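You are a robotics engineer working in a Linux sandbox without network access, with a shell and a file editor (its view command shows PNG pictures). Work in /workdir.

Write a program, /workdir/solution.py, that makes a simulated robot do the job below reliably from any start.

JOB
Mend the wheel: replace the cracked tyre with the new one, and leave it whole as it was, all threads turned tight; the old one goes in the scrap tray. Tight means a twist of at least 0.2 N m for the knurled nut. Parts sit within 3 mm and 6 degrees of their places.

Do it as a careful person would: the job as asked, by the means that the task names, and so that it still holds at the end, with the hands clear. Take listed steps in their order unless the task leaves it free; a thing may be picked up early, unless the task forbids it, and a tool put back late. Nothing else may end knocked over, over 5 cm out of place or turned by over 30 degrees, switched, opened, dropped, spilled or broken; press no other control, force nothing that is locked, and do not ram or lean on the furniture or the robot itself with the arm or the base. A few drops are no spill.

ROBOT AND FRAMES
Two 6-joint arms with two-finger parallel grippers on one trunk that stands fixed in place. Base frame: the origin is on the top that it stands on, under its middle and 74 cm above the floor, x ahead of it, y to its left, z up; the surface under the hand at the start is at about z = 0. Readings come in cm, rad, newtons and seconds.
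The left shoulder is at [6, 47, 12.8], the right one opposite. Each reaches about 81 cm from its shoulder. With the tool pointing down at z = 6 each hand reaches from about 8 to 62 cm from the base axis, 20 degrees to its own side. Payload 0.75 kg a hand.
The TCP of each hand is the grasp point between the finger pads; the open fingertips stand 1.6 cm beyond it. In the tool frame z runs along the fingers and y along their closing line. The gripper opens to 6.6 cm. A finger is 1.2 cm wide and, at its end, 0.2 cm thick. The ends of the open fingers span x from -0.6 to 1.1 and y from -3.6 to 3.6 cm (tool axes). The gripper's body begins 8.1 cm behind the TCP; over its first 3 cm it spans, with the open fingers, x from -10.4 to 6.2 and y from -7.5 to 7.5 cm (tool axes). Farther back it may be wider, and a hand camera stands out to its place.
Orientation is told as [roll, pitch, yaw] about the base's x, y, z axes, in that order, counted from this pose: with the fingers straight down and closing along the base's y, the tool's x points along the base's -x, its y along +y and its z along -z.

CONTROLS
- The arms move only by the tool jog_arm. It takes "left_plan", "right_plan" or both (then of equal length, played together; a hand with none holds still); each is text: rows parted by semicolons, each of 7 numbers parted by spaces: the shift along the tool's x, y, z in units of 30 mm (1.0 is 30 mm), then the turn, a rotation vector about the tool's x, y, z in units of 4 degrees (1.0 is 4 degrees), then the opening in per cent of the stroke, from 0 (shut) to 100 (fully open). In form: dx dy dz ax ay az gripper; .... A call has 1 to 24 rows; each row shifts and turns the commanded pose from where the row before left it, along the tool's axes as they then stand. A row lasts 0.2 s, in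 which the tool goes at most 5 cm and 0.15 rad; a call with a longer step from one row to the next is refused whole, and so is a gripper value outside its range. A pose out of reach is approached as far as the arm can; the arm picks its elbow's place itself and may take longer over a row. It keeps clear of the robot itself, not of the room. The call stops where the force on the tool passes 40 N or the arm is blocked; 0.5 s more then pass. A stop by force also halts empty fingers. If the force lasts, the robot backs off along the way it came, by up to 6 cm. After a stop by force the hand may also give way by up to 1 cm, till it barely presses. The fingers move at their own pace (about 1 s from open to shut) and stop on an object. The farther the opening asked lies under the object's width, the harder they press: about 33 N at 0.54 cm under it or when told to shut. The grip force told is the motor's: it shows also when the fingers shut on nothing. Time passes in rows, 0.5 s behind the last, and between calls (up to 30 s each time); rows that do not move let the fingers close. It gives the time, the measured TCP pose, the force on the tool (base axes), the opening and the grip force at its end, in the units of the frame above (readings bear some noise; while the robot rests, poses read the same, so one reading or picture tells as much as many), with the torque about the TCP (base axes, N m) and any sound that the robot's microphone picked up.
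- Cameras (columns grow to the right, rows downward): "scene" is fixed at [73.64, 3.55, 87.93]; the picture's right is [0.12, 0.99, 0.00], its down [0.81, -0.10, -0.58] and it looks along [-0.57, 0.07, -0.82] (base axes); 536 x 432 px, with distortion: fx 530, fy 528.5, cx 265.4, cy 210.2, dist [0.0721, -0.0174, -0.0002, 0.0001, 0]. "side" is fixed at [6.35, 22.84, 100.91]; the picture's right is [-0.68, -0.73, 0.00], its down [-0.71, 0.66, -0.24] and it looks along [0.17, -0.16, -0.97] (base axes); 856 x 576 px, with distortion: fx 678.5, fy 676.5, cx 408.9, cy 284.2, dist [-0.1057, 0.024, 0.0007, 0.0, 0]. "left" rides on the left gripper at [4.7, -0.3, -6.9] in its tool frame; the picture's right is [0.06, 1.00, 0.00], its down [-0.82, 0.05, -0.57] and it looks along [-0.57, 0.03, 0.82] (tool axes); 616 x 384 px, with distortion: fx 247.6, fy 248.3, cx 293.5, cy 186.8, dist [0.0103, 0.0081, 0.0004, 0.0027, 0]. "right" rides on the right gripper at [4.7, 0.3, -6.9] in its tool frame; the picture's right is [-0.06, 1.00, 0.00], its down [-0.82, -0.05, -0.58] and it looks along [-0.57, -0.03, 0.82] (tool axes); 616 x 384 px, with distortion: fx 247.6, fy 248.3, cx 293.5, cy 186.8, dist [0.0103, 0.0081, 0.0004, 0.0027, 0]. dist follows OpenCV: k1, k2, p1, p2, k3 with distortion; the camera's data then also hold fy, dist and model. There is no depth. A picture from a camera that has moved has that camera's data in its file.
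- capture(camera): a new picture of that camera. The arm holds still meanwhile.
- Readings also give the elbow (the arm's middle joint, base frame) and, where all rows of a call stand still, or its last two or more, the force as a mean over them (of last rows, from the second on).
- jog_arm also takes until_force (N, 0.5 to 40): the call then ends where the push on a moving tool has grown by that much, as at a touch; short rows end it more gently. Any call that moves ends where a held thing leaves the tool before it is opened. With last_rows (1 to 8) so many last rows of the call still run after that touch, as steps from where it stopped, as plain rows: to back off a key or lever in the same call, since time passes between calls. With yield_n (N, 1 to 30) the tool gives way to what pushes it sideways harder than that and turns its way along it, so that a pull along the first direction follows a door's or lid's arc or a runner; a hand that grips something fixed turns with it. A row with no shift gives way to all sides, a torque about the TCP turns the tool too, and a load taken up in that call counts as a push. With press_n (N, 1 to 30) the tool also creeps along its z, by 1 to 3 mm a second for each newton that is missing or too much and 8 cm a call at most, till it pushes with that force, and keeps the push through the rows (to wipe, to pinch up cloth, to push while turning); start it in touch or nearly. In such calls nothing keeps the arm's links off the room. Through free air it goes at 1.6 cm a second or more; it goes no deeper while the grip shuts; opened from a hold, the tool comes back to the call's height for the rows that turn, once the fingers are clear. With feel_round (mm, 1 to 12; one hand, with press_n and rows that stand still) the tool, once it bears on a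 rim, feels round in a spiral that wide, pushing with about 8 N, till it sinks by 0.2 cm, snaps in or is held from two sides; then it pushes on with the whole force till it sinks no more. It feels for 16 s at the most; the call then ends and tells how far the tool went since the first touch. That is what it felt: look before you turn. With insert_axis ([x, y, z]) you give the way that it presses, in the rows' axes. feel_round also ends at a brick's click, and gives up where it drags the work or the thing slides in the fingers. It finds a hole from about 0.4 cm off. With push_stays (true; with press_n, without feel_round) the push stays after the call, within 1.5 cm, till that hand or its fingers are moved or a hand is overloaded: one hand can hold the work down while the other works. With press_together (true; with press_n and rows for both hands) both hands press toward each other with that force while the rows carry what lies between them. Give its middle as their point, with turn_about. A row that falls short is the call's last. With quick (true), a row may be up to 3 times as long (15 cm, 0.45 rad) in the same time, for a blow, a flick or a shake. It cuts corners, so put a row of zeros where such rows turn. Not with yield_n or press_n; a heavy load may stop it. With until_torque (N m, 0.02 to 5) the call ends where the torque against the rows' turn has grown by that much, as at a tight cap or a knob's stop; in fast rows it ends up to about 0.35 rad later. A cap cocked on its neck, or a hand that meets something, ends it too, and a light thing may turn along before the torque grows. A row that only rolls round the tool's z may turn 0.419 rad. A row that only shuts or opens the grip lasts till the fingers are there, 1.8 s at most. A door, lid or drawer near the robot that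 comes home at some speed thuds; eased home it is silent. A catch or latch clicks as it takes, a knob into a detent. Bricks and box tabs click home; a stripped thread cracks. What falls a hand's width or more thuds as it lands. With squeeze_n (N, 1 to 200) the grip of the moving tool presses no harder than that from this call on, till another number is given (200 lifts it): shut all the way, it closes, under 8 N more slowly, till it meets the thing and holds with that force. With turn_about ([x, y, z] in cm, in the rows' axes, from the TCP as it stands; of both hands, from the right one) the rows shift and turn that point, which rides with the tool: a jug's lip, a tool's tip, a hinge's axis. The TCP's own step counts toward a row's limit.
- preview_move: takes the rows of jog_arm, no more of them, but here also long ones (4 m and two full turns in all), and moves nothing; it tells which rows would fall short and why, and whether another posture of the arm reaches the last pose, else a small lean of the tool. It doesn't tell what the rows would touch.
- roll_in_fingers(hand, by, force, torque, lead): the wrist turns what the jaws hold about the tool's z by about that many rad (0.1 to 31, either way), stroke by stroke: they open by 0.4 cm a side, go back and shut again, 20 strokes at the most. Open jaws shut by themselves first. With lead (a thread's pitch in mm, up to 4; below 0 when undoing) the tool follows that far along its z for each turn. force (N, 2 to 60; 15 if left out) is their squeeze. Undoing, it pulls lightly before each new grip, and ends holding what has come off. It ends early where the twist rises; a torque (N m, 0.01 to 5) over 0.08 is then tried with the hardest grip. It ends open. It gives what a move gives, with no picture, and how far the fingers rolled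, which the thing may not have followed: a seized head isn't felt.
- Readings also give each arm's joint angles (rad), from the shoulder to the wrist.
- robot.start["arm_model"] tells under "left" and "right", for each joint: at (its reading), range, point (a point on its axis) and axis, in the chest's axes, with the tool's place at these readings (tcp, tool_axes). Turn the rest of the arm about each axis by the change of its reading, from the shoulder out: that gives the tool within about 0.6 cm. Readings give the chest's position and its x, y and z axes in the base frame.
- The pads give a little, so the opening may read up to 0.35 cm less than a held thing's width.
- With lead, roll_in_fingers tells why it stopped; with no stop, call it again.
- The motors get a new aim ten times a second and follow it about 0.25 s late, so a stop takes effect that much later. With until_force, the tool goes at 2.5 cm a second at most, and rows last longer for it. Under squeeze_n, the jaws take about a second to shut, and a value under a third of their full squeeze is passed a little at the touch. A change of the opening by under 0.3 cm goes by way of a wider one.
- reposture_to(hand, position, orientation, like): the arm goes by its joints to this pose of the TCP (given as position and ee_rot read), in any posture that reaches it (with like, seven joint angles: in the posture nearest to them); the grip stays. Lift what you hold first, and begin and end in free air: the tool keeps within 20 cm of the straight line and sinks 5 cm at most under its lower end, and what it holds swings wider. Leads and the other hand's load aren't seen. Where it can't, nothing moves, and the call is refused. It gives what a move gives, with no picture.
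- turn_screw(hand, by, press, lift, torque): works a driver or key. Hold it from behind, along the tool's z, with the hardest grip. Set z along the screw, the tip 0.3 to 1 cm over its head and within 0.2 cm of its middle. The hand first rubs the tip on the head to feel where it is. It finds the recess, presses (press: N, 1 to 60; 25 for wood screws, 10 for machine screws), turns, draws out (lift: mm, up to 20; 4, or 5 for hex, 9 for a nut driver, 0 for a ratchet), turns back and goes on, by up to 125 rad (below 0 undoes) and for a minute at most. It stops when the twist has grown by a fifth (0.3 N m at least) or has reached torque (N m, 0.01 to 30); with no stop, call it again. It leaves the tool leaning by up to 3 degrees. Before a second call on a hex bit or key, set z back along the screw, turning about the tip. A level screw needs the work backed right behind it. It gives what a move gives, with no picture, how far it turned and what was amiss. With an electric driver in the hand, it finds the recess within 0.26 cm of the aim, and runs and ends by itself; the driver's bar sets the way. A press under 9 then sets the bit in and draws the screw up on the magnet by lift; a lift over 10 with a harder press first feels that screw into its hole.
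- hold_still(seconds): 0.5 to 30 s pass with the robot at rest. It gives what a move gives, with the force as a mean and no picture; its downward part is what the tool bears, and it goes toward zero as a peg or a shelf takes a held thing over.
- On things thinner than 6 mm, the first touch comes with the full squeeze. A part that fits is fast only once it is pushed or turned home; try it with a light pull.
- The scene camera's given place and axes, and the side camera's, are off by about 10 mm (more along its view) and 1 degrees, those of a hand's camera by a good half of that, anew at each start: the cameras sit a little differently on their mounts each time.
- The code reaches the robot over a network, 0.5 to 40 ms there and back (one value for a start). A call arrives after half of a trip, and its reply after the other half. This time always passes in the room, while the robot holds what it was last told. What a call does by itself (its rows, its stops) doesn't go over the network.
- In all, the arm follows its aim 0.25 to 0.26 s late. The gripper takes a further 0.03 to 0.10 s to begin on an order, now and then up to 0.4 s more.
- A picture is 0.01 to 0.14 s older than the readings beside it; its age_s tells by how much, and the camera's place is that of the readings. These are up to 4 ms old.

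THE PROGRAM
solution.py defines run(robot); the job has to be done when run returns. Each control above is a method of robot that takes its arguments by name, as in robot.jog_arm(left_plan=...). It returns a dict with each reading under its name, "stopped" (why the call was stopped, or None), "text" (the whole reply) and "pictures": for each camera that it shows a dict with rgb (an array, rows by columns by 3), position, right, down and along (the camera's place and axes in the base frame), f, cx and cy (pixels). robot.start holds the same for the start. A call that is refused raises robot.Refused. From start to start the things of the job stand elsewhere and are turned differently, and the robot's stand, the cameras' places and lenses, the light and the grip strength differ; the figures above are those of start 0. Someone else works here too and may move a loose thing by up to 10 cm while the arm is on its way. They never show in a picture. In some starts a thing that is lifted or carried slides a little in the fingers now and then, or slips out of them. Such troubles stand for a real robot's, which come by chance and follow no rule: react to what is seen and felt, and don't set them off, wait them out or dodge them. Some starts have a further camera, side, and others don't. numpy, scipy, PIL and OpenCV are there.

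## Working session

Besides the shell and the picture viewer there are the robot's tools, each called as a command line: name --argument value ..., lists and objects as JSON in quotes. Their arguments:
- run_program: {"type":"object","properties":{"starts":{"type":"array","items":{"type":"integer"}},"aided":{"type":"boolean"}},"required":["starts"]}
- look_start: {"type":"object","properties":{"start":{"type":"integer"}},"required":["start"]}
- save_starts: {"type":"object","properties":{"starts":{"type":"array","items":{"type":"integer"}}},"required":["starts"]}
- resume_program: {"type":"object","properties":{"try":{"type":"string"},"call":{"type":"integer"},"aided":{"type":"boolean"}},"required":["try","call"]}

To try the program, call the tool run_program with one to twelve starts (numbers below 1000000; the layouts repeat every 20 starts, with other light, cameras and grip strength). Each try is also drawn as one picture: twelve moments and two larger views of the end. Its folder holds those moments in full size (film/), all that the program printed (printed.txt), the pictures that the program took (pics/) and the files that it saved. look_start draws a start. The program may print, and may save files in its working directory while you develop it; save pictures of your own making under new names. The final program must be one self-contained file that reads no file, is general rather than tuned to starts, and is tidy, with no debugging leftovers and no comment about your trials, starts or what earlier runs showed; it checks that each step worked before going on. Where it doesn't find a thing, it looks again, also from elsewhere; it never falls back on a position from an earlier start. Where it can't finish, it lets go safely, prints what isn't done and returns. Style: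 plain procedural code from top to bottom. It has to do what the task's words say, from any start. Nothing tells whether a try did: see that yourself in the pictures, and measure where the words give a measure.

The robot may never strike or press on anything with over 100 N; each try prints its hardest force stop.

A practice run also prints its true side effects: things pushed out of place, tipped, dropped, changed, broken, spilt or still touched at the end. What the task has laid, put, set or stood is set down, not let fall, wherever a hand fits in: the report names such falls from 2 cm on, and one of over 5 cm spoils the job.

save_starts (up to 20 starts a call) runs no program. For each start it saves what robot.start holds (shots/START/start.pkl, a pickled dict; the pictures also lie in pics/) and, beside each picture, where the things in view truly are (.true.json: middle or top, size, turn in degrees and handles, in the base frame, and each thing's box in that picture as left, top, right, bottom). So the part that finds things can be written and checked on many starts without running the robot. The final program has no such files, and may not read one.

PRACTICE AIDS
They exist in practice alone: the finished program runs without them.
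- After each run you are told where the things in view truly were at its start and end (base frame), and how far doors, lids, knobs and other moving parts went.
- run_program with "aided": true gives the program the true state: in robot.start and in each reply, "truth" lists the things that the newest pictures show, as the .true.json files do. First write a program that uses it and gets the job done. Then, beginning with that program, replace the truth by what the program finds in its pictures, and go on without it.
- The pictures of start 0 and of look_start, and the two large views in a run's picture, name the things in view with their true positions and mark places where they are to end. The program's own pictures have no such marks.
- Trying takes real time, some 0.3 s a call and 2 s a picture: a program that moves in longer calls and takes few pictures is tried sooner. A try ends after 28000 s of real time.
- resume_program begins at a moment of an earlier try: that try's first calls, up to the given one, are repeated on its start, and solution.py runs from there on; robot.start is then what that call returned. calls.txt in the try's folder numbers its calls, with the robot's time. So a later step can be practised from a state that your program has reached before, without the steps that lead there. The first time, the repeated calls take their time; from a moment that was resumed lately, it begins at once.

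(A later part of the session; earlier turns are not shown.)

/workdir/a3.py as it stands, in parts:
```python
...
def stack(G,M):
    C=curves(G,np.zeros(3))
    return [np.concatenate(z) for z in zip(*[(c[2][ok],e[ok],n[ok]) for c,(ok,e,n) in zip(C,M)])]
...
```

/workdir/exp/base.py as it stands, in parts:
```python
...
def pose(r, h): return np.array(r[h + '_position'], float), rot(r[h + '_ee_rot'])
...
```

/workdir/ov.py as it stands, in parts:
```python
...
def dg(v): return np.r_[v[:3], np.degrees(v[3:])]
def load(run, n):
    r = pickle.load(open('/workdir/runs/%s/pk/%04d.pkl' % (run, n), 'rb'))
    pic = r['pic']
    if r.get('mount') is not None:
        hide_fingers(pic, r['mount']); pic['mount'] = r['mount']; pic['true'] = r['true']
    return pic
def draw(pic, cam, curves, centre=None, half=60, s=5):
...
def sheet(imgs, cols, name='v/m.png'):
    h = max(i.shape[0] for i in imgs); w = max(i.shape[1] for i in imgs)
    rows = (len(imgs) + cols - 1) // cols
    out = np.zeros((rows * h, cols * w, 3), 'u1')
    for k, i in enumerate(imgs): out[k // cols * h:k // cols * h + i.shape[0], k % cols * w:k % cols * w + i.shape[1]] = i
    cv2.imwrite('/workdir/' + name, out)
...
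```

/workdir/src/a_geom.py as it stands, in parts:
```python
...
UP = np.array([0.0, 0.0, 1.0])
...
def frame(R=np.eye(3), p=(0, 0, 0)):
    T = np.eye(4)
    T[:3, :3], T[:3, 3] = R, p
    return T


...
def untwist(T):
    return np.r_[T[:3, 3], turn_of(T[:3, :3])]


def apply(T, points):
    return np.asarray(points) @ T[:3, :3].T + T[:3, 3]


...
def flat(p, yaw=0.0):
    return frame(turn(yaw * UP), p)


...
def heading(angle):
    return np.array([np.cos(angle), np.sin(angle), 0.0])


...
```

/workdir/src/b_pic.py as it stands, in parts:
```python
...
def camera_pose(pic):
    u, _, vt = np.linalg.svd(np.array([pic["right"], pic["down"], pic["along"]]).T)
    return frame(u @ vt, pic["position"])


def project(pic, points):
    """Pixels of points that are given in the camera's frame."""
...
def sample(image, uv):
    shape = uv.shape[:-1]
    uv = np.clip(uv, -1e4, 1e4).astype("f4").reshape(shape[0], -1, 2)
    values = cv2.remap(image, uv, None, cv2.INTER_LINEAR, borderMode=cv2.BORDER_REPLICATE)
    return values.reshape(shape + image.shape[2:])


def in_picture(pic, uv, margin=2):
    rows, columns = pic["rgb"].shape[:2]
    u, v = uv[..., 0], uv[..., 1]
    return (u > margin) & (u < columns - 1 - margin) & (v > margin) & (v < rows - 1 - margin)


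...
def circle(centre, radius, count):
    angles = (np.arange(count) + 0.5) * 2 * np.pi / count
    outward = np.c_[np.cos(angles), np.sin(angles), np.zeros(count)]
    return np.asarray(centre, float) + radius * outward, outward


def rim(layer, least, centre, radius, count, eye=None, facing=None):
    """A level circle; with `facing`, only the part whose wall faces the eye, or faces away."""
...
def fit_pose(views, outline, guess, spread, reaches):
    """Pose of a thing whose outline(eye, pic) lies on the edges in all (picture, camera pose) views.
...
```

```bash
cd /workdir && cat > t1.py <<'EOF'
exec(open('ov.py').read())
STUDS = [4.0 * heading(a) for a in np.radians([0, 120, 240])]
W = frame(p=[26.5, 5.5, 0])
imgs = []
def seg(a, b, n=40): return np.linspace(a, b, n)
def box(x0, x1, y0, y1, z): return np.vstack([seg([x0, y0, z], [x1, y0, z]), seg([x1, y0, z], [x1, y1, z]), seg([x1, y1, z], [x0, y1, z]), seg([x0, y1, z], [x0, y0, z])])
for n in (35, 37, 39, 41, 61, 62):
    pic = load('011_start7', n)
    fit = fit_pose([(pic, pic['pose'])], lambda eye, pic: [rim('light', 20, [0, 0, 5.8], 6.4, 160)] + [rim('light', 10, c + [0, 0, 10.6], .3, 16) for c in STUDS], W, [.3, .3, .1, .005, .005, .005], (6, 3, 2, 2))
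    cam = inv(W) @ pic['pose']; print(fit.share, dg(untwist(inv(W) @ fit.pose)))
    cur = [(circle([0, 0, z], r, 200)[0], col) for r, z, col in ((6.4, 5.8, G), (6.4, 5.3, C))] + [(box(-8, 8, -9, 9, .6), Y)]
    for c in STUDS: cur += [(circle(c + [0, 0, 10.6], .3, 24)[0], Y)]
    for a in np.radians([0, 120, 240]): cur += [(apply(flat([0, 0, 0], a), box(1.5, 5.1, -.8, .8, 8.7)), (0, 0, 255))]
    imgs.append(draw(pic, cam, cur, None, 32, 3)[:1000, 300:1500] if n != 61 else draw(pic, cam, cur, None, 32, 3)[:1000, 600:1800])
sheet(imgs[:4], 2); sheet(imgs[4:], 2, 'v/m2.png')
EOF
python3 t1.py
```

```text
0.5 [ 0.005  0.054  0.134 -0.147 -0.148 -0.09 ]
0.47282608695652173 [-0.086  0.198  0.077 -0.16  -0.025 -0.03 ]
0.5252525252525253 [-0.134  0.377  0.126  0.096 -0.076  0.003]
0.4567307692307692 [ 0.014  0.416 -0.037 -0.029  0.053  0.004]
0.24509803921568626 [-0.099  0.157  0.026  0.003 -0.019  0.002]
0.28846153846153844 [-0.231  0.179  0.024 -0.144  0.021  0.   ]
```

View /workdir/v/m.png

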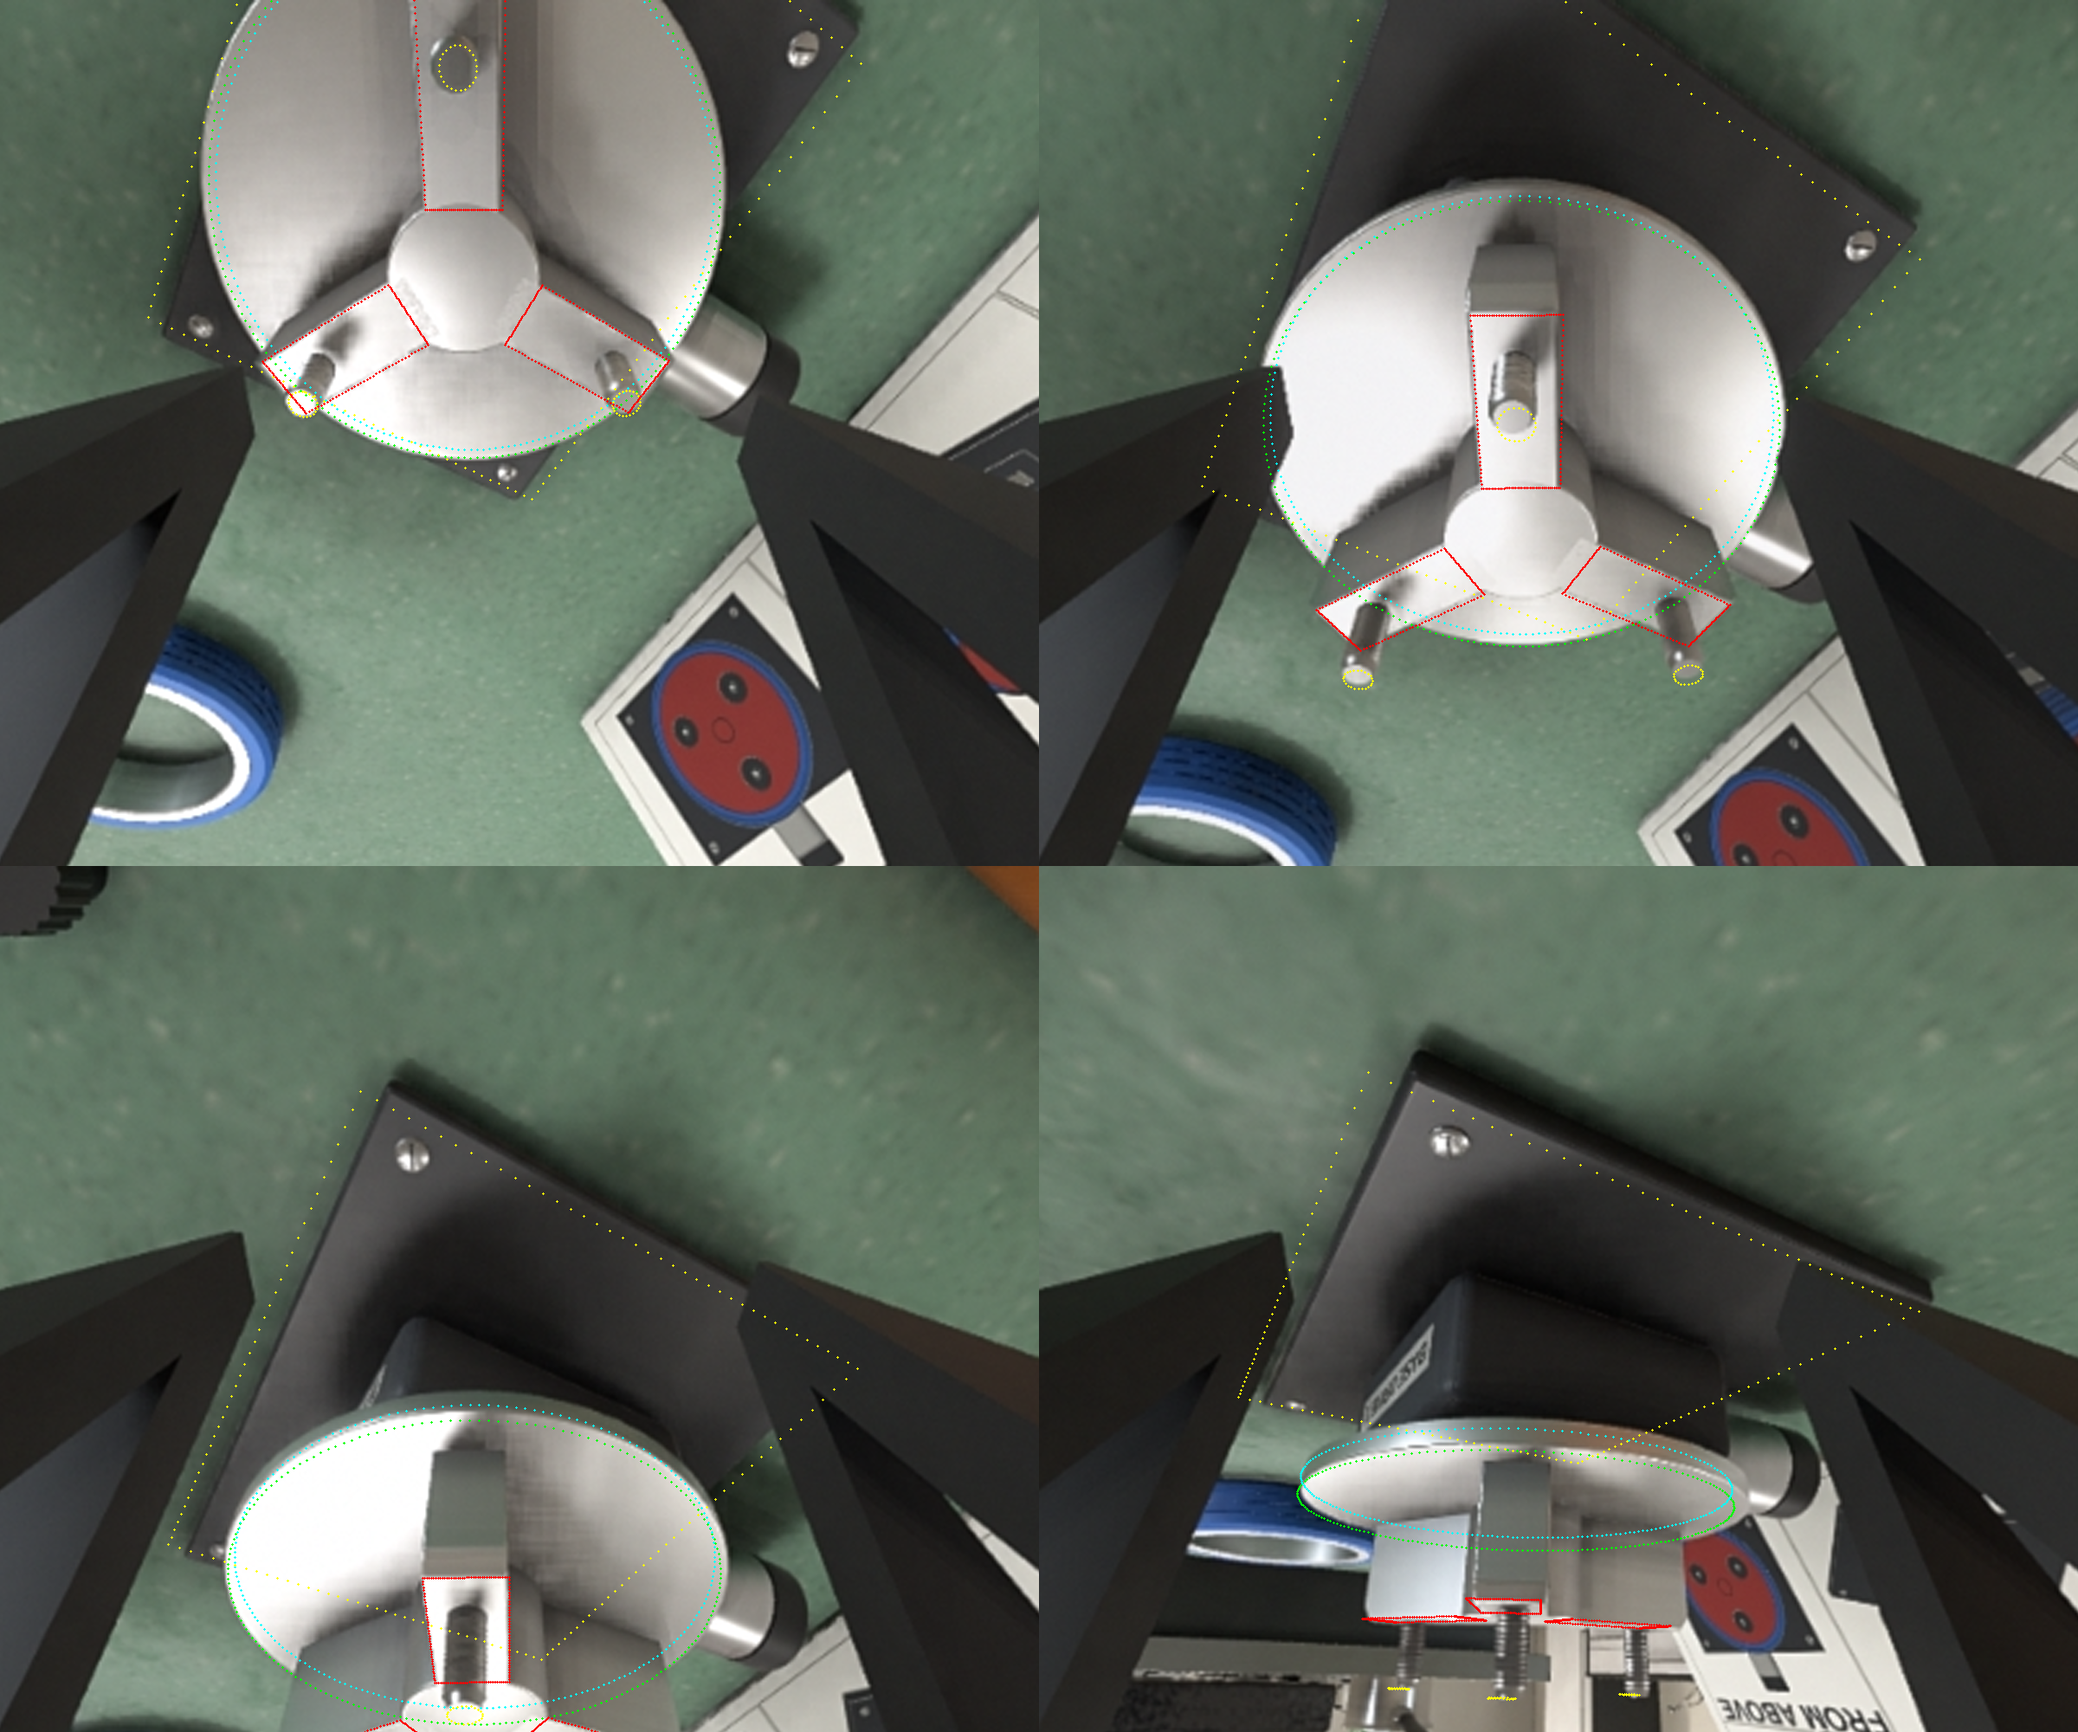

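```bash
cd /workdir && cat > t4.py <<'EOF'
exec(open('ov.py').read())
import json
np.set_printoptions(precision=2, suppress=True, linewidth=200)
def truth(s):
    T={}
    for f in glob.glob(f'shots/{s}/pics/*.true.json'):
        d=json.load(open(f))
        for t in (d if isinstance(d,list) else d.get('things',[])): T[t['name']]=t
    return T
if __name__=='__main__':
  for s in range(20):
    st=pickle.load(open(f'shots/{s}/start.pkl','rb')); T=truth(s)
    W=np.array(T['clamp plate']['centre'])*[1,1,0]; N=np.array(T['new tyre']['centre'])*[1,1,0]; S=np.array(T['scrap tray']['centre'])*[1,1,0]
    for cam in ('scene',):
        pic=st['pictures'][cam]; C=inv(camera_pose(pic)); out=[]
        for P,key in ((circle(W+[0,0,9.3],3,60)[0],lambda c:c[:,0]-c[:,1]),(circle(N+[0,0,2.5],7.2,60)[0],lambda c:c[:,2]-c[:,0]),(circle(S+[0,0,.4],4,60)[0],lambda c:c[:,0]-c[:,2]),(circle(W,20,60)[0],lambda c:c[:,1]-c[:,0])):
            c=sample(pic['rgb'],project(pic,apply(C,P))[:,None])[:,0].astype(float); c=c[np.argsort(-key(c))[:20]]; c=np.median(c,0)
            out.append('%3d %3d %3d (%5.2f %5.2f)'%(*c,np.log((c[0]+8)/(c[1]+8)),np.log((c[2]+8)/(c[1]+8))))
        print('%2d'%s,' | '.join(out), list(st['pictures']))
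EOF
python3 t4.py
```

```text
 0 153  57  52 ( 0.90 -0.09) |  88 125 169 (-0.33  0.28) | 178  92  40 ( 0.62 -0.74) | 106 127 107 (-0.17 -0.16) ['scene', 'right', 'left', 'side']
 1 136  54  46 ( 0.84 -0.14) |  63  83 113 (-0.25  0.28) | 211 117  60 ( 0.56 -0.61) | 111 132 108 (-0.16 -0.19) ['scene', 'right', 'left', 'side']
 2 157  74  62 ( 0.70 -0.16) |  36  52  61 (-0.31  0.15) | 212 122  61 ( 0.53 -0.63) | 106 128 103 (-0.17 -0.20) ['scene', 'right', 'left', 'side']
 3 125  61  53 ( 0.66 -0.12) |  48  63  96 (-0.24  0.38) | 184 111  64 ( 0.48 -0.51) | 107 130 106 (-0.18 -0.19) ['scene', 'right', 'left', 'side']
 4 131  45  36 ( 0.96 -0.19) |  62  93 132 (-0.36  0.33) | 166  85  33 ( 0.63 -0.81) |  90 106  82 (-0.15 -0.24) ['scene', 'right', 'left', 'side']
 5 148  60  51 ( 0.83 -0.14) |  72 107 153 (-0.36  0.34) | 214 118  49 ( 0.57 -0.79) | 100 127 104 (-0.22 -0.19) ['scene', 'right', 'left', 'side']
 6 131  46  39 ( 0.94 -0.15) | 103 126 142 (-0.19  0.11) | 189  99  41 ( 0.61 -0.77) |  99 120  99 (-0.17 -0.17) ['scene', 'right', 'left', 'side']
 7 129  52  47 ( 0.83 -0.09) |  29  56 102 (-0.56  0.53) | 134  75  35 ( 0.54 -0.65) |  91 119 102 (-0.25 -0.15) ['scene', 'right', 'left', 'side']
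 8 143  58  50 ( 0.83 -0.12) |  68 111 158 (-0.45  0.33) | 170  98  47 ( 0.51 -0.66) |  98 126 108 (-0.23 -0.14) ['scene', 'right', 'left', 'side']
 9 116  51  43 ( 0.75 -0.15) |  69 109 169 (-0.42  0.41) | 179  95  41 ( 0.59 -0.75) |  87 109  85 (-0.21 -0.22) ['scene', 'right', 'left', 'side']
10 173  67  54 ( 0.88 -0.20) |  92 128 119 (-0.31 -0.07) | 235 133  54 ( 0.54 -0.82) | 113 139 109 (-0.19 -0.22) ['scene', 'right', 'left', 'side']
11 118  46  38 ( 0.85 -0.15) |  66 105 149 (-0.43  0.33) | 189 102  42 ( 0.58 -0.79) |  86 107  85 (-0.20 -0.21) ['scene', 'right', 'left', 'side']
12 152  61  47 ( 0.84 -0.22) |  76 115 157 (-0.38  0.29) | 214 114  46 ( 0.60 -0.82) | 106 128  94 (-0.17 -0.28) ['scene', 'right', 'left', 'side']
13  97  39  28 ( 0.81 -0.25) |  61  99 150 (-0.43  0.39) | 167  84  29 ( 0.65 -0.91) |  88 106  78 (-0.17 -0.28) ['scene', 'right', 'left', 'side']
14 128  55  51 ( 0.77 -0.06) |  80 121 172 (-0.38  0.33) | 193 106  48 ( 0.57 -0.70) | 111 135 110 (-0.18 -0.19) ['scene', 'right', 'left', 'side']
15 164  69  57 ( 0.81 -0.17) |  44  58  65 (-0.23  0.10) | 215 116  56 ( 0.59 -0.66) | 104 118  90 (-0.12 -0.25) ['scene', 'right', 'left', 'side']
16 139  62  55 ( 0.75 -0.11) |  74 114 177 (-0.40  0.41) | 208 117  52 ( 0.55 -0.73) | 101 123 100 (-0.18 -0.20) ['scene', 'right', 'left', 'side']
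17 128  52  43 ( 0.81 -0.17) |  48  79 119 (-0.44  0.38) | 171  89  39 ( 0.61 -0.73) | 102 126 100 (-0.19 -0.21) ['scene', 'right', 'left', 'side']
18 113  46  40 ( 0.80 -0.12) |  71 113 162 (-0.43  0.34) | 190  99  42 ( 0.61 -0.77) |  99 121  97 (-0.18 -0.20) ['scene', 'right', 'left', 'side']
19 134  53  47 ( 0.84 -0.11) |  43  82 140 (-0.56  0.50) | 195 111  51 ( 0.54 -0.69) | 121 147 124 (-0.18 -0.16) ['scene', 'right', 'left', 'side']
```

```bash
cd /workdir && cat > t1.py <<'EOF'
exec(open('ov.py').read())
imgs = []
def nut_outline(eye, pic): return [rim('dark', 4, [0,0,2.69], 0.424, 24), rim('dark', 5, [0,0,2.69], 1.322, 48, eye, False)]
for run, n, p in (('010_start7', 29, (7.9,18.8)), ('010_start7', 29, (11.7,15.6)), ('010_start7', 26, (7.9,18.8)), ('009_start7', 155, (7.9,18.8)), ('009_start7', 152, (11.7,21.5))):
    pic = load(run, n)
    fit = fit_pose([(pic, pic['pose'])], nut_outline, frame(p=(*p, 0)), [.5, .5, .1, .005, .005, .005], (8, 6, 3, 2, 2))
    cam = inv(fit.pose) @ pic['pose']; print(fit.share, dg(untwist(fit.pose)))
    cur = [(circle([0, 0, z], r, 40)[0], col) for r, z, col in ((1.322, 2.69, G), (1.322, 1.3, C), (.85, 0, Y))]
    imgs.append(draw(pic, cam, cur, [0,0,1.5], 45, 6))
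pic = load('009_start7', 150)
fit = fit_pose([(pic, pic['mount'])], nut_outline, frame(np.diag([1,-1,-1.]), (0,0,2.6)), [.5, .5, .5, .005, .005, .005], (8, 6, 3, 2, 2)); print(fit.share, fit.pose[:3,3])
cam = inv(fit.pose) @ pic['mount']
imgs.append(draw(pic, cam, cur, [0,0,1.5], 60, 4))
sheet(imgs, 3)
imgs=[]
def tyre_outline(eye, pic): return [rim('not blue', 20, [0, 0, 3.0], 6.4, 160)]
for n, p in ((44, (23.7,-26.5,0)), (46, (23.7,-26.5,0)), (48, (23.7,-26.5,0)), (62, (26.7,5.4,12.1))):
    pic = load('011_start7', n)
    fit = fit_pose([(pic, pic['pose'])], tyre_outline, frame(p=p), [.5, .5, .3, .01, .01, .005], (8, 6, 3, 2, 2))
    cam = inv(fit.pose) @ pic['pose']; print(fit.share, dg(untwist(fit.pose)))
    cur = [(circle([0, 0, z], r, 200)[0], col) for r, z, col in ((6.4, 3, G), (7.2, 3, (0,0,255)), (7.6, 2.5, C), (7.6, .5, Y), (5.6, 2.85, G), (5.6, .15, Y))]
    imgs.append(draw(pic, cam, cur, None, 32, 3)[:1152, 300:1700])
sheet(imgs, 2, 'v/m2.png')
EOF
python3 t1.py
```

```text
0.7 [ 7.664 19.139 -0.034  0.009  0.003  0.   ]
1.0 [11.388 16.046 -0.063  0.008  0.002  0.   ]
0.7317073170731707 [ 7.666 19.208 -0.07   0.022  0.009 -0.   ]
0.9622641509433962 [ 8.03  19.12  -0.044  0.011 -0.002  0.   ]
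0.03773584905660377 [11.695 21.596 -0.001 -0.001 -0.     0.   ]
1.0 [-0.013 -0.008  2.542]
0.9906542056074766 [ 23.719 -26.483   0.053  -0.021   0.052  -0.   ]
0.984375 [ 23.86  -26.505   0.058   0.046   0.085   0.   ]
0.98 [ 23.883 -26.513   0.05   -0.049   0.014  -0.   ]
1.0 [26.536  5.572 12.07  -0.22  -0.315 -0.   ]
```

View /workdir/v/m.png

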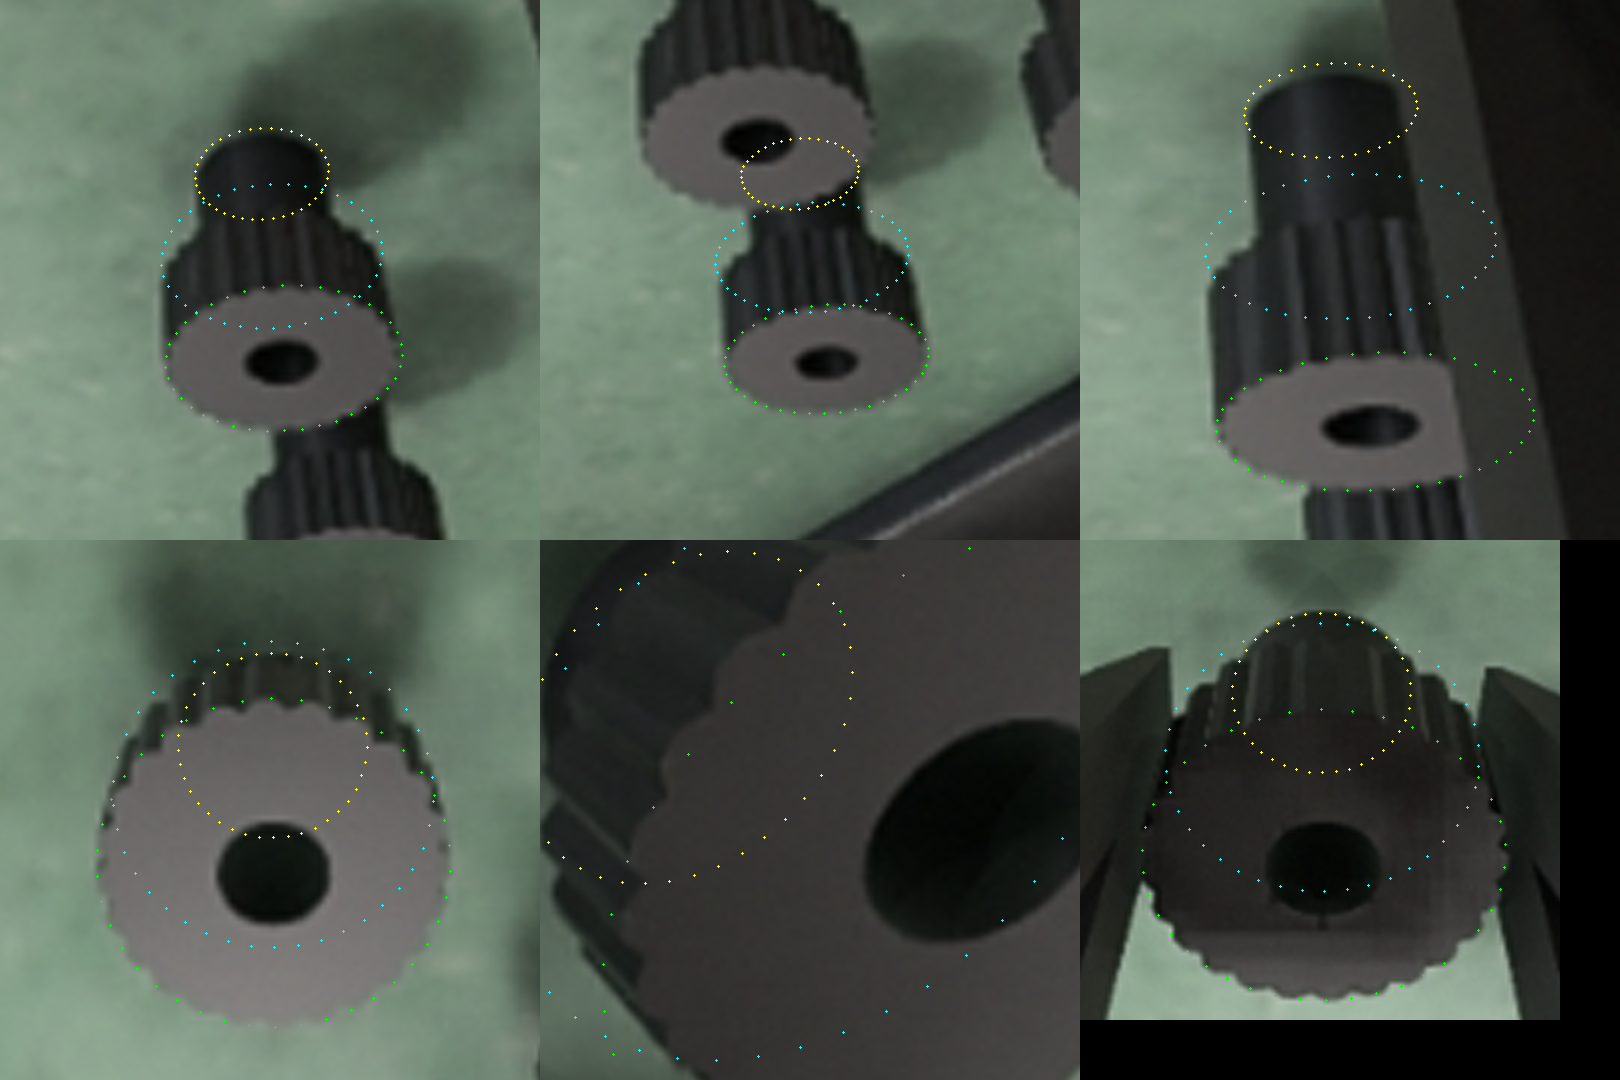

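View /workdir/v/m2.png

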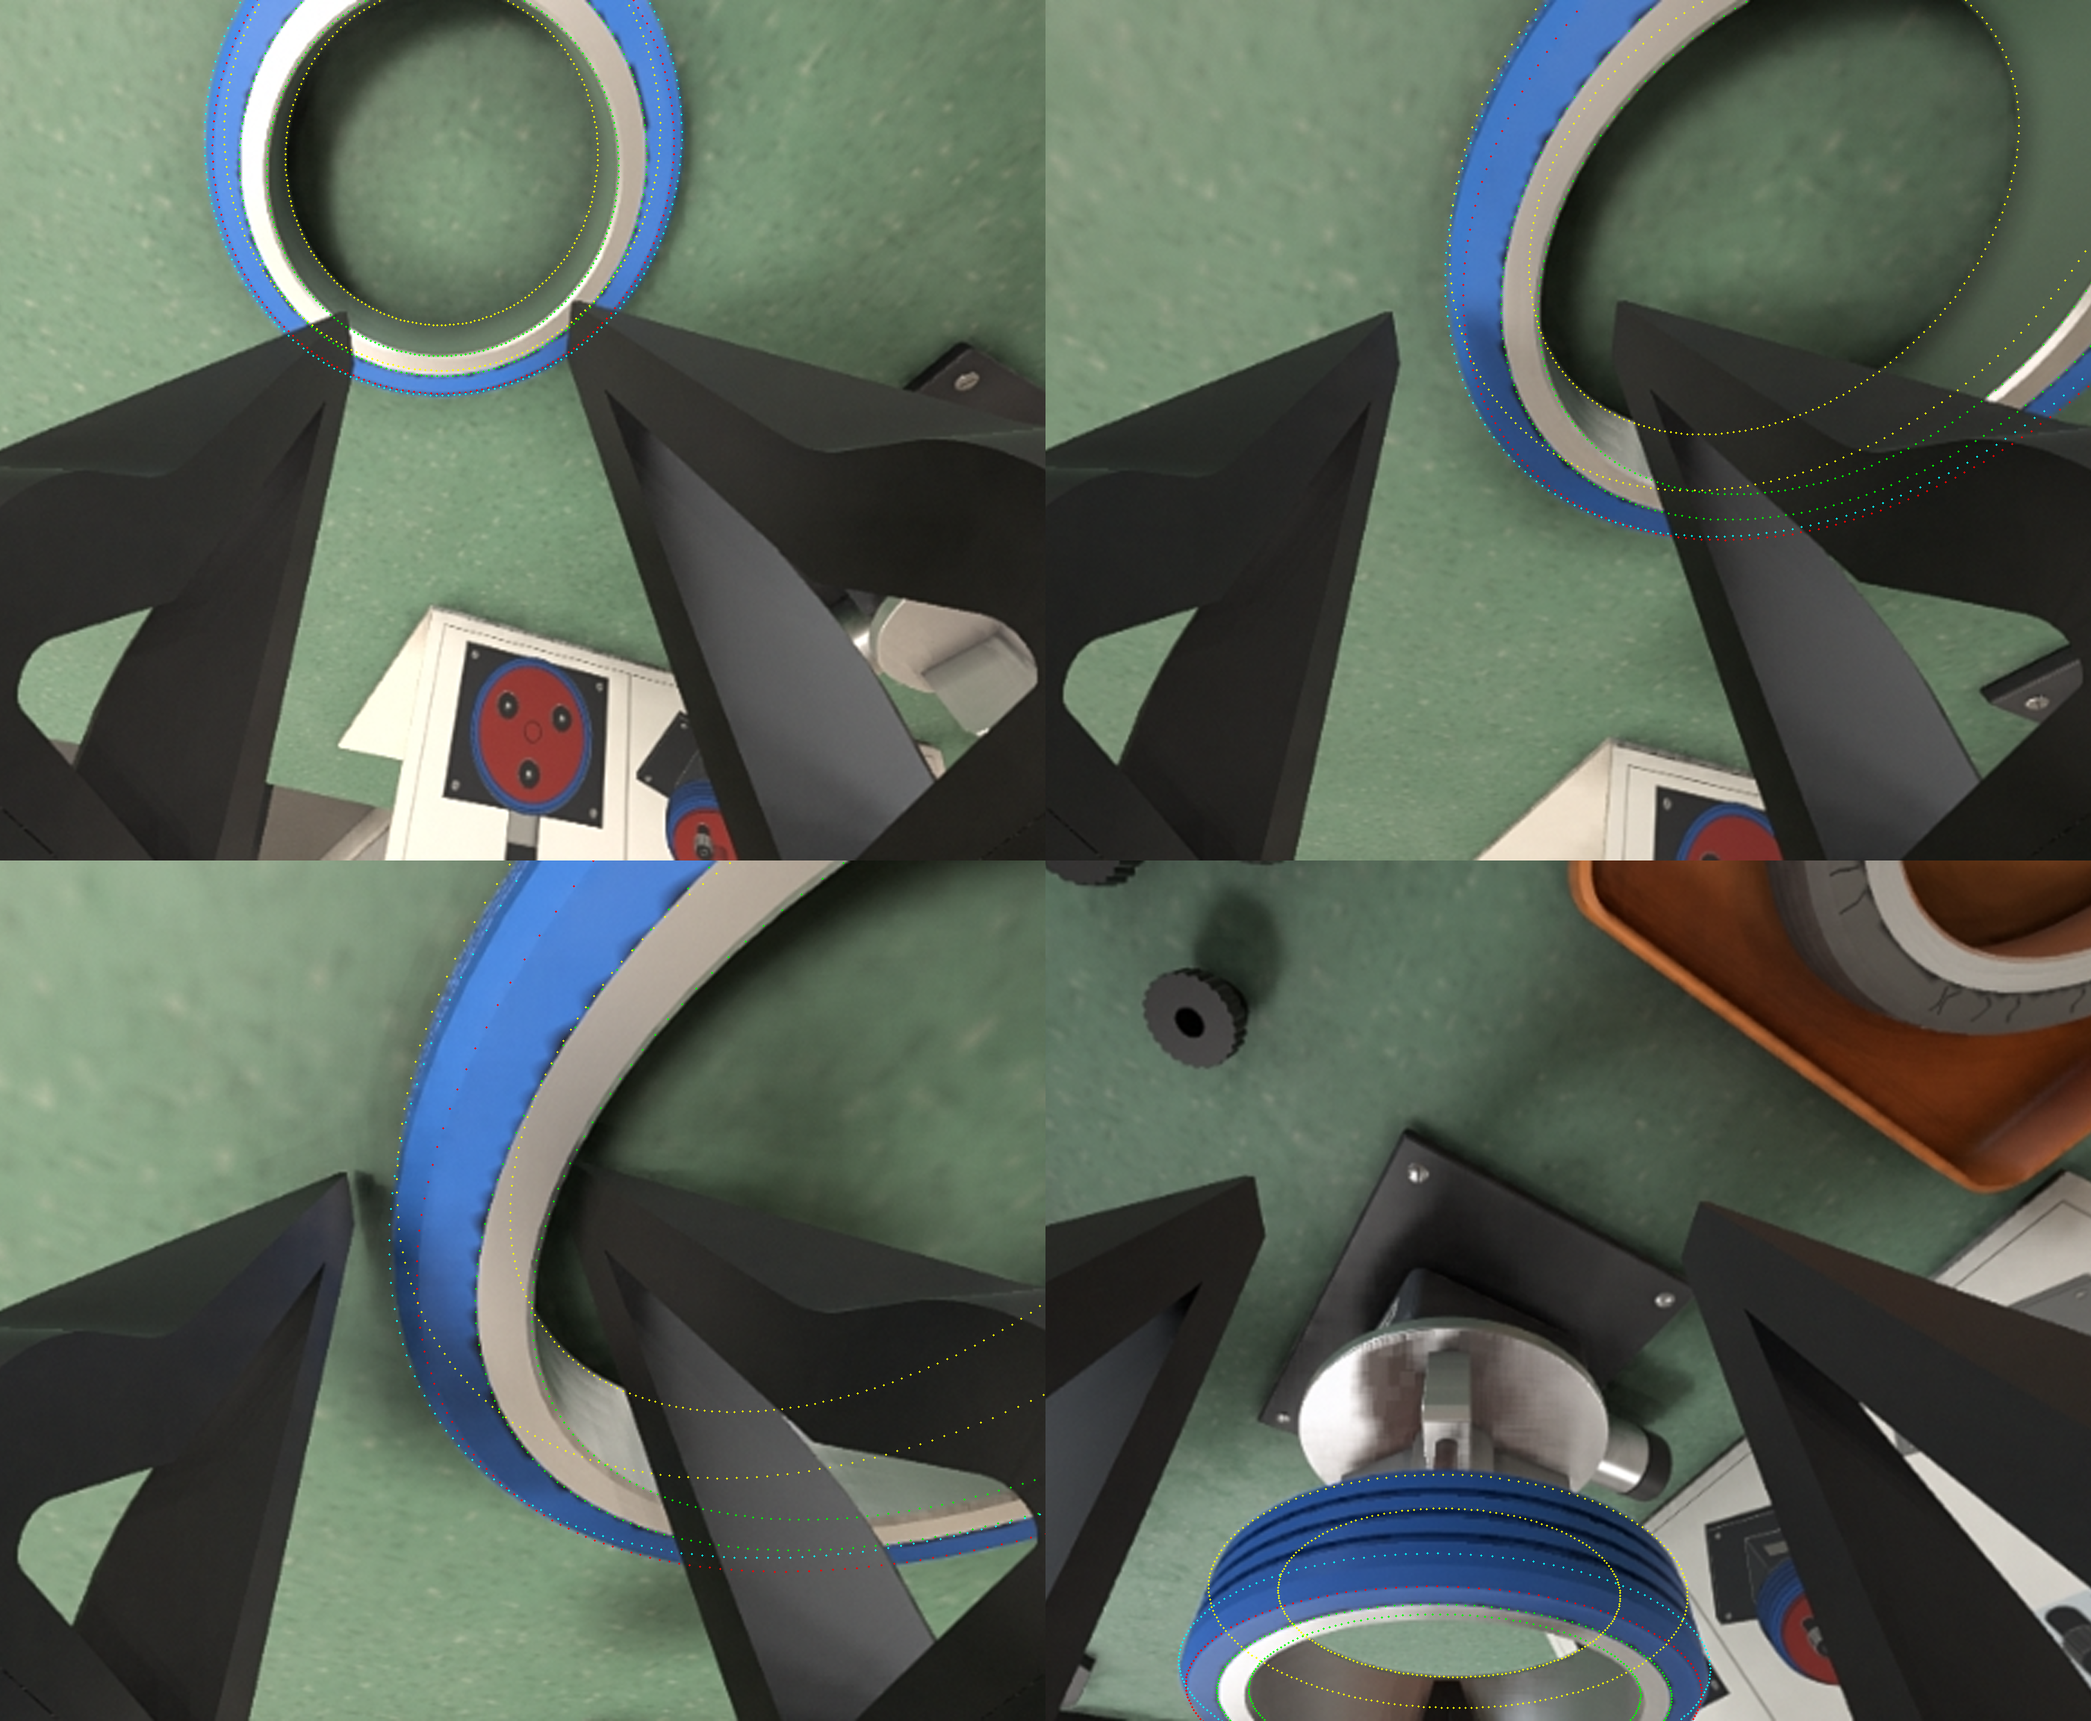

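```bash
cd /workdir && cat > src/f_parts.py <<'EOF'


# ---------------------------------------------------------------- the parts, each in its own axes from the middle of its foot

NUT_HEIGHT, NUT_RADIUS, NUT_BORE, COLLAR_RADIUS, PITCH = 2.69, 1.322, 0.424, 0.8, 0.125
PLATE_RADIUS, PLATE_THICKNESS, HOLE_RADIUS = 6.6, 0.5, 0.5
TYRE_RADIUS, TYRE_HEIGHT, RING_RADIUS = 7.6, 3.0, 6.4
TRAY_HALF, TRAY_HEIGHT, TRAY_FLOOR = 9.5, 3.0, 0.4
STUDS = [4.0 * heading(angle) for angle in np.radians([0, 120, 240])]
TYRE_SEAT, PLATE_SEAT, NUT_SEAT, THREAD_TOP, STUD_TOP = 5.8, 8.8, 9.3, 10.0, 10.6


def nut_outline(eye, pic):
    top = NUT_HEIGHT * UP
    return [rim("dark", 3, top, NUT_BORE, 24), rim("dark", 5, top, NUT_RADIUS, 48, eye, False)]


def plate_outline(eye, pic):
    top = PLATE_THICKNESS * UP
    holes = [rim("not red", 15, stud + top, HOLE_RADIUS, 20) for stud in STUDS]
    return [rim("red", 15, top, PLATE_RADIUS, 160, eye, False)] + holes


def new_tyre_outline(eye, pic):
    return [rim("not blue", 15, TYRE_HEIGHT * UP, RING_RADIUS, 160),
            rim("blue", 15, 2.5 * UP, TYRE_RADIUS, 120, eye, False)]


def wheel_outline(nuts):
    """The outline of the wheel with its plate on, and with nuts screwed home on these studs."""
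    def outline(eye, pic):
        edges = [rim("red", 15, NUT_SEAT * UP, PLATE_RADIUS, 160, eye, False)]
        for k in nuts:
            top = STUDS[k] + (NUT_SEAT + NUT_HEIGHT) * UP
            edges += [rim("dark", 5, top, NUT_BORE, 24), rim("not red", 15, top, NUT_RADIUS, 48, eye, False)]
        return edges
    return outline
EOF
cat > src/g_find.py <<'EOF'


# ---------------------------------------------------------------- finding things

def colours(pic):
    """Which pixels have the colour of the plate, the tray, the new tyre or the table, and which none."""
    if "colours" not in pic:
        r, g, b = cv2.split(np.log(cv2.GaussianBlur(pic["rgb"].astype("f4"), (0, 0), 0.8) + 8))
        u, v = r - g, b - g
        masks = {"red": (u > 0.3) & (v > -0.55 * u), "orange": (u > 0.25) & (v <= -0.55 * u),
                 "blue": (v - u > 0.35) & (v > 0.1), "table": (u < -0.04) & (v < -0.02) & (u + v < -0.2)}
        masks["grey"] = ~np.any(list(masks.values()), 0)
        masks["table"] &= g > np.log(45)
        pic["colours"] = {name: mask.astype("f4") for name, mask in masks.items()}
    return pic["colours"]


def colour_at(pic, colour, points):
    """Whether the picture has the colour at these points, and whether it shows them at all."""
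    local = apply(inv(pic["pose"]), points)
    uv = project(pic, local)
    shown = in_picture(pic, uv) & (local[..., 2] > 0.5 * norm(local, axis=-1))
    if "hidden" in pic:
        shown &= sample(pic["hidden"], uv) == 0
    return sample(colours(pic)[colour], uv) * shown, shown.astype("f4")


def grid(centre, half, cell):
    steps = np.arange(-round(half / cell), round(half / cell) + 1) * cell
    return np.stack(np.meshgrid(steps, steps, [0.0], indexing="ij"), -1)[:, :, 0] + centre


def find_discs(pic, colour, z, has, has_not, centre, within, cell=0.25):
    """Scores and middles, best first, of level patterns of rings that have a colour and rings that have not."""
    size = max(outer for _, outer in has + has_not)
    points = grid([centre[0], centre[1], z], within + size, cell)
    there, shown = colour_at(pic, colour, points)
    radius = norm(grid(np.zeros(3), size, cell), axis=-1)
    score = 0
    for sign, rings in ((1, has), (-1, has_not)):
        kernel = sum((radius >= inner) & (radius <= outer) for inner, outer in rings).astype("f4")
        hits, seen = (cv2.filter2D(image.astype("f4"), -1, kernel / kernel.sum()) for image in (there, shown))
        score = score + sign * hits / (seen + 0.1)
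    score[norm(points[..., :2] - np.asarray(centre)[:2], axis=-1) > within] = -1
    found = []
    while len(found) < 6 and score.max() > 0.25:
        best = np.unravel_index(np.argmax(score), score.shape)
        found.append((float(score[best]), points[best] * [1, 1, 0]))
        score[norm(points - points[best], axis=-1) < has[-1][1]] = -1
    return found


def find_plates(pic, z, centre, within):
    return find_discs(pic, "red", z + PLATE_THICKNESS, [(5.2, 6.5), (0, 2.5)], [(6.9, 8.5)], centre, within)


def find_new_tyres(pic, z, centre, within):
    return find_discs(pic, "blue", z + 2.8, [(6.5, 7.5)], [(2.5, 6.1), (9.0, 10.0)], centre, within)


def find_trays(pic, centre, within):
    return find_discs(pic, "orange", 2.0, [(7.0, 9.5)], [(11.0, 14.0)], centre, within)


def find_nuts(pic, z, centre, within):
    return find_discs(pic, "grey", z + NUT_HEIGHT, [(0, 1.25)], [(1.6, 2.4)], centre, within, 0.12)


def stud_bearing(pic, centre, z):
    """The bearing, up to a third of a turn, at which three patches break the red of the plate."""
    angles = np.radians(np.arange(0, 120, 2.0))
    spots = np.array([[circle(centre + z * UP + 4 * heading(a + third), 0.3, 6)[0]
                       for third in np.radians([0, 120, 240])] for a in angles])
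    red, shown = colour_at(pic, "red", spots)
    breaks = (shown - red).sum((1, 2)) / (shown.sum((1, 2)) + 1)
    peaks = np.where(breaks > 0.7 * breaks.max(), breaks, 0)
    return np.angle(np.sum(peaks * np.exp(3j * angles))) / 3
EOF
cat > t5.py <<'EOF'
exec(open('t4.py').read().split("if __name__")[0])
import time
imgs=[]
for s in range(20):
    st=pickle.load(open(f'shots/{s}/start.pkl','rb')); T=truth(s)
    W=np.array(T['clamp plate']['centre'])*[1,1,0]; N=np.array(T['new tyre']['centre'])*[1,1,0]; S=np.array(T['scrap tray']['centre'])*[1,1,0]
    pic=st['pictures']['scene']; pic['pose']=camera_pose(pic); t=time.time()
    a=find_plates(pic,8.8,[25,0],40); b=find_new_tyres(pic,0,[25,0],50); c=find_trays(pic,[25,0],50)
    d=a[0][1]-W
    f=lambda L,X:' '.join('%.2f(%.1f,%.1f)'%(sc,*(p-X)[:2]) for sc,p in L[:2])
    print(s,f(a,W),'yaw %.1f'%np.degrees(stud_bearing(pic,a[0][1],11.4)),'| tyre',f(b,N+d),'| tray',f(c,S+d),'%.2f'%(time.time()-t))
    for cam in ('scene','left','right'):
        p=st['pictures'][cam]; m=colours(p)
        im=sum(m[k][...,None]*np.array(col) for k,col in (('red',(0,0,255)),('orange',(0,160,255)),('blue',(255,80,0)),('table',(0,170,0)),('grey',(90,90,90)))).astype('u1')
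        imgs.append(cv2.resize(im,(300,200),interpolation=cv2.INTER_AREA))
sheet(imgs,6)
EOF
python3 t5.py
```

```text
0 0.83(1.8,1.0) 0.36(26.8,-6.5) yaw 0.0 | tyre 0.87(0.2,-0.1) | tray 0.76(0.2,0.0) 0.19
1 0.70(-2.2,-1.0) 0.31(-4.8,-1.5) yaw -1.9 | tyre 0.63(-0.6,-0.8) | tray 0.69(-1.2,0.8) 0.31(8.2,0.2) 0.19
2 0.76(2.2,-1.0) 0.34(0.2,-2.5) yaw -1.9 | tyre 0.45(0.2,-0.1) | tray 0.71(0.8,0.5) 0.17
3 0.72(0.5,-1.5) 0.32(-2.0,-1.2) yaw -2.8 | tyre 0.36(-0.9,0.8) | tray 0.62(0.0,-2.2) 0.17
4 0.76(0.2,1.5) 0.36(2.8,1.8) yaw -1.1 | tyre 0.84(-1.0,-0.1) | tray 0.74(0.8,-0.5) 0.17
5 0.80(-1.2,-1.0) 0.34(0.8,-2.5) yaw -0.2 | tyre 0.69(-0.2,0.4) | tray 0.76(0.0,-0.5) 0.18
6 0.81(2.2,-0.2) 0.37(2.5,-2.8) yaw 2.1 | tyre 0.85(0.6,0.7) | tray 0.77(-0.8,-0.2) 0.17
7 0.74(-3.0,0.2) 0.35(-3.2,2.8) yaw -1.9 | tyre 0.79(-0.2,-0.2) | tray 0.70(0.0,0.8) 0.17
8 0.80(-1.0,0.8) 0.36(-1.0,3.2) yaw 0.0 | tyre 0.82(0.2,0.5) | tray 0.80(-0.2,0.0) 0.18
9 0.75(-1.5,-0.5) 0.33(-4.0,-0.8) yaw 1.8 | tyre 0.79(0.1,-0.1) | tray 0.65(0.2,0.2) 0.18
10 0.80(-3.0,-1.0) 0.35(-5.5,0.0) yaw 0.3 | tyre 0.65(0.5,0.2) | tray 0.78(-0.8,-1.0) 0.18
11 0.77(-2.0,-0.8) 0.34(-4.0,0.8) yaw 1.0 | tyre 0.86(0.7,0.4) | tray 0.72(0.2,-0.5) 0.17
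12 0.81(-1.5,-0.2) 0.35(-3.8,1.0) yaw 0.9 | tyre 0.83(0.2,0.1) | tray 0.72(0.2,0.0) 0.17
13 0.84(0.5,-3.0) 0.34(0.2,-5.5) yaw -3.9 | tyre 0.82(-0.1,1.6) | tray 0.69(-0.2,0.2) 0.17
14 0.73(1.2,-1.0) 0.34(0.8,-3.5) yaw 1.9 | tyre 0.81(0.2,-0.1) | tray 0.69(-1.0,0.5) 0.18
15 0.73(2.2,-1.5) 0.33(0.2,-3.0) yaw -1.1 | tyre 0.40(-0.6,-0.1) | tray 0.71(0.2,0.2) 0.18
16 0.84(-0.2,-0.8) 0.36(-2.8,-0.2) yaw 1.8 | tyre 0.86(0.4,0.1) | tray 0.77(-0.2,-0.5) 0.18
17 0.72(1.2,1.0) 0.34(3.2,2.5) yaw 1.8 | tyre 0.58(0.8,0.1) | tray 0.61(3.2,-1.0) 0.17
18 0.84(-0.5,-2.0) 0.33(2.0,-2.2) yaw 5.0 | tyre 0.78(0.1,0.8) | tray 0.67(-0.5,-0.2) 0.17
19 0.82(-1.2,0.2) 0.36(-1.0,2.8) yaw -1.1 | tyre 0.79(-0.4,-0.2) | tray 0.77(0.0,0.0) 0.17
```

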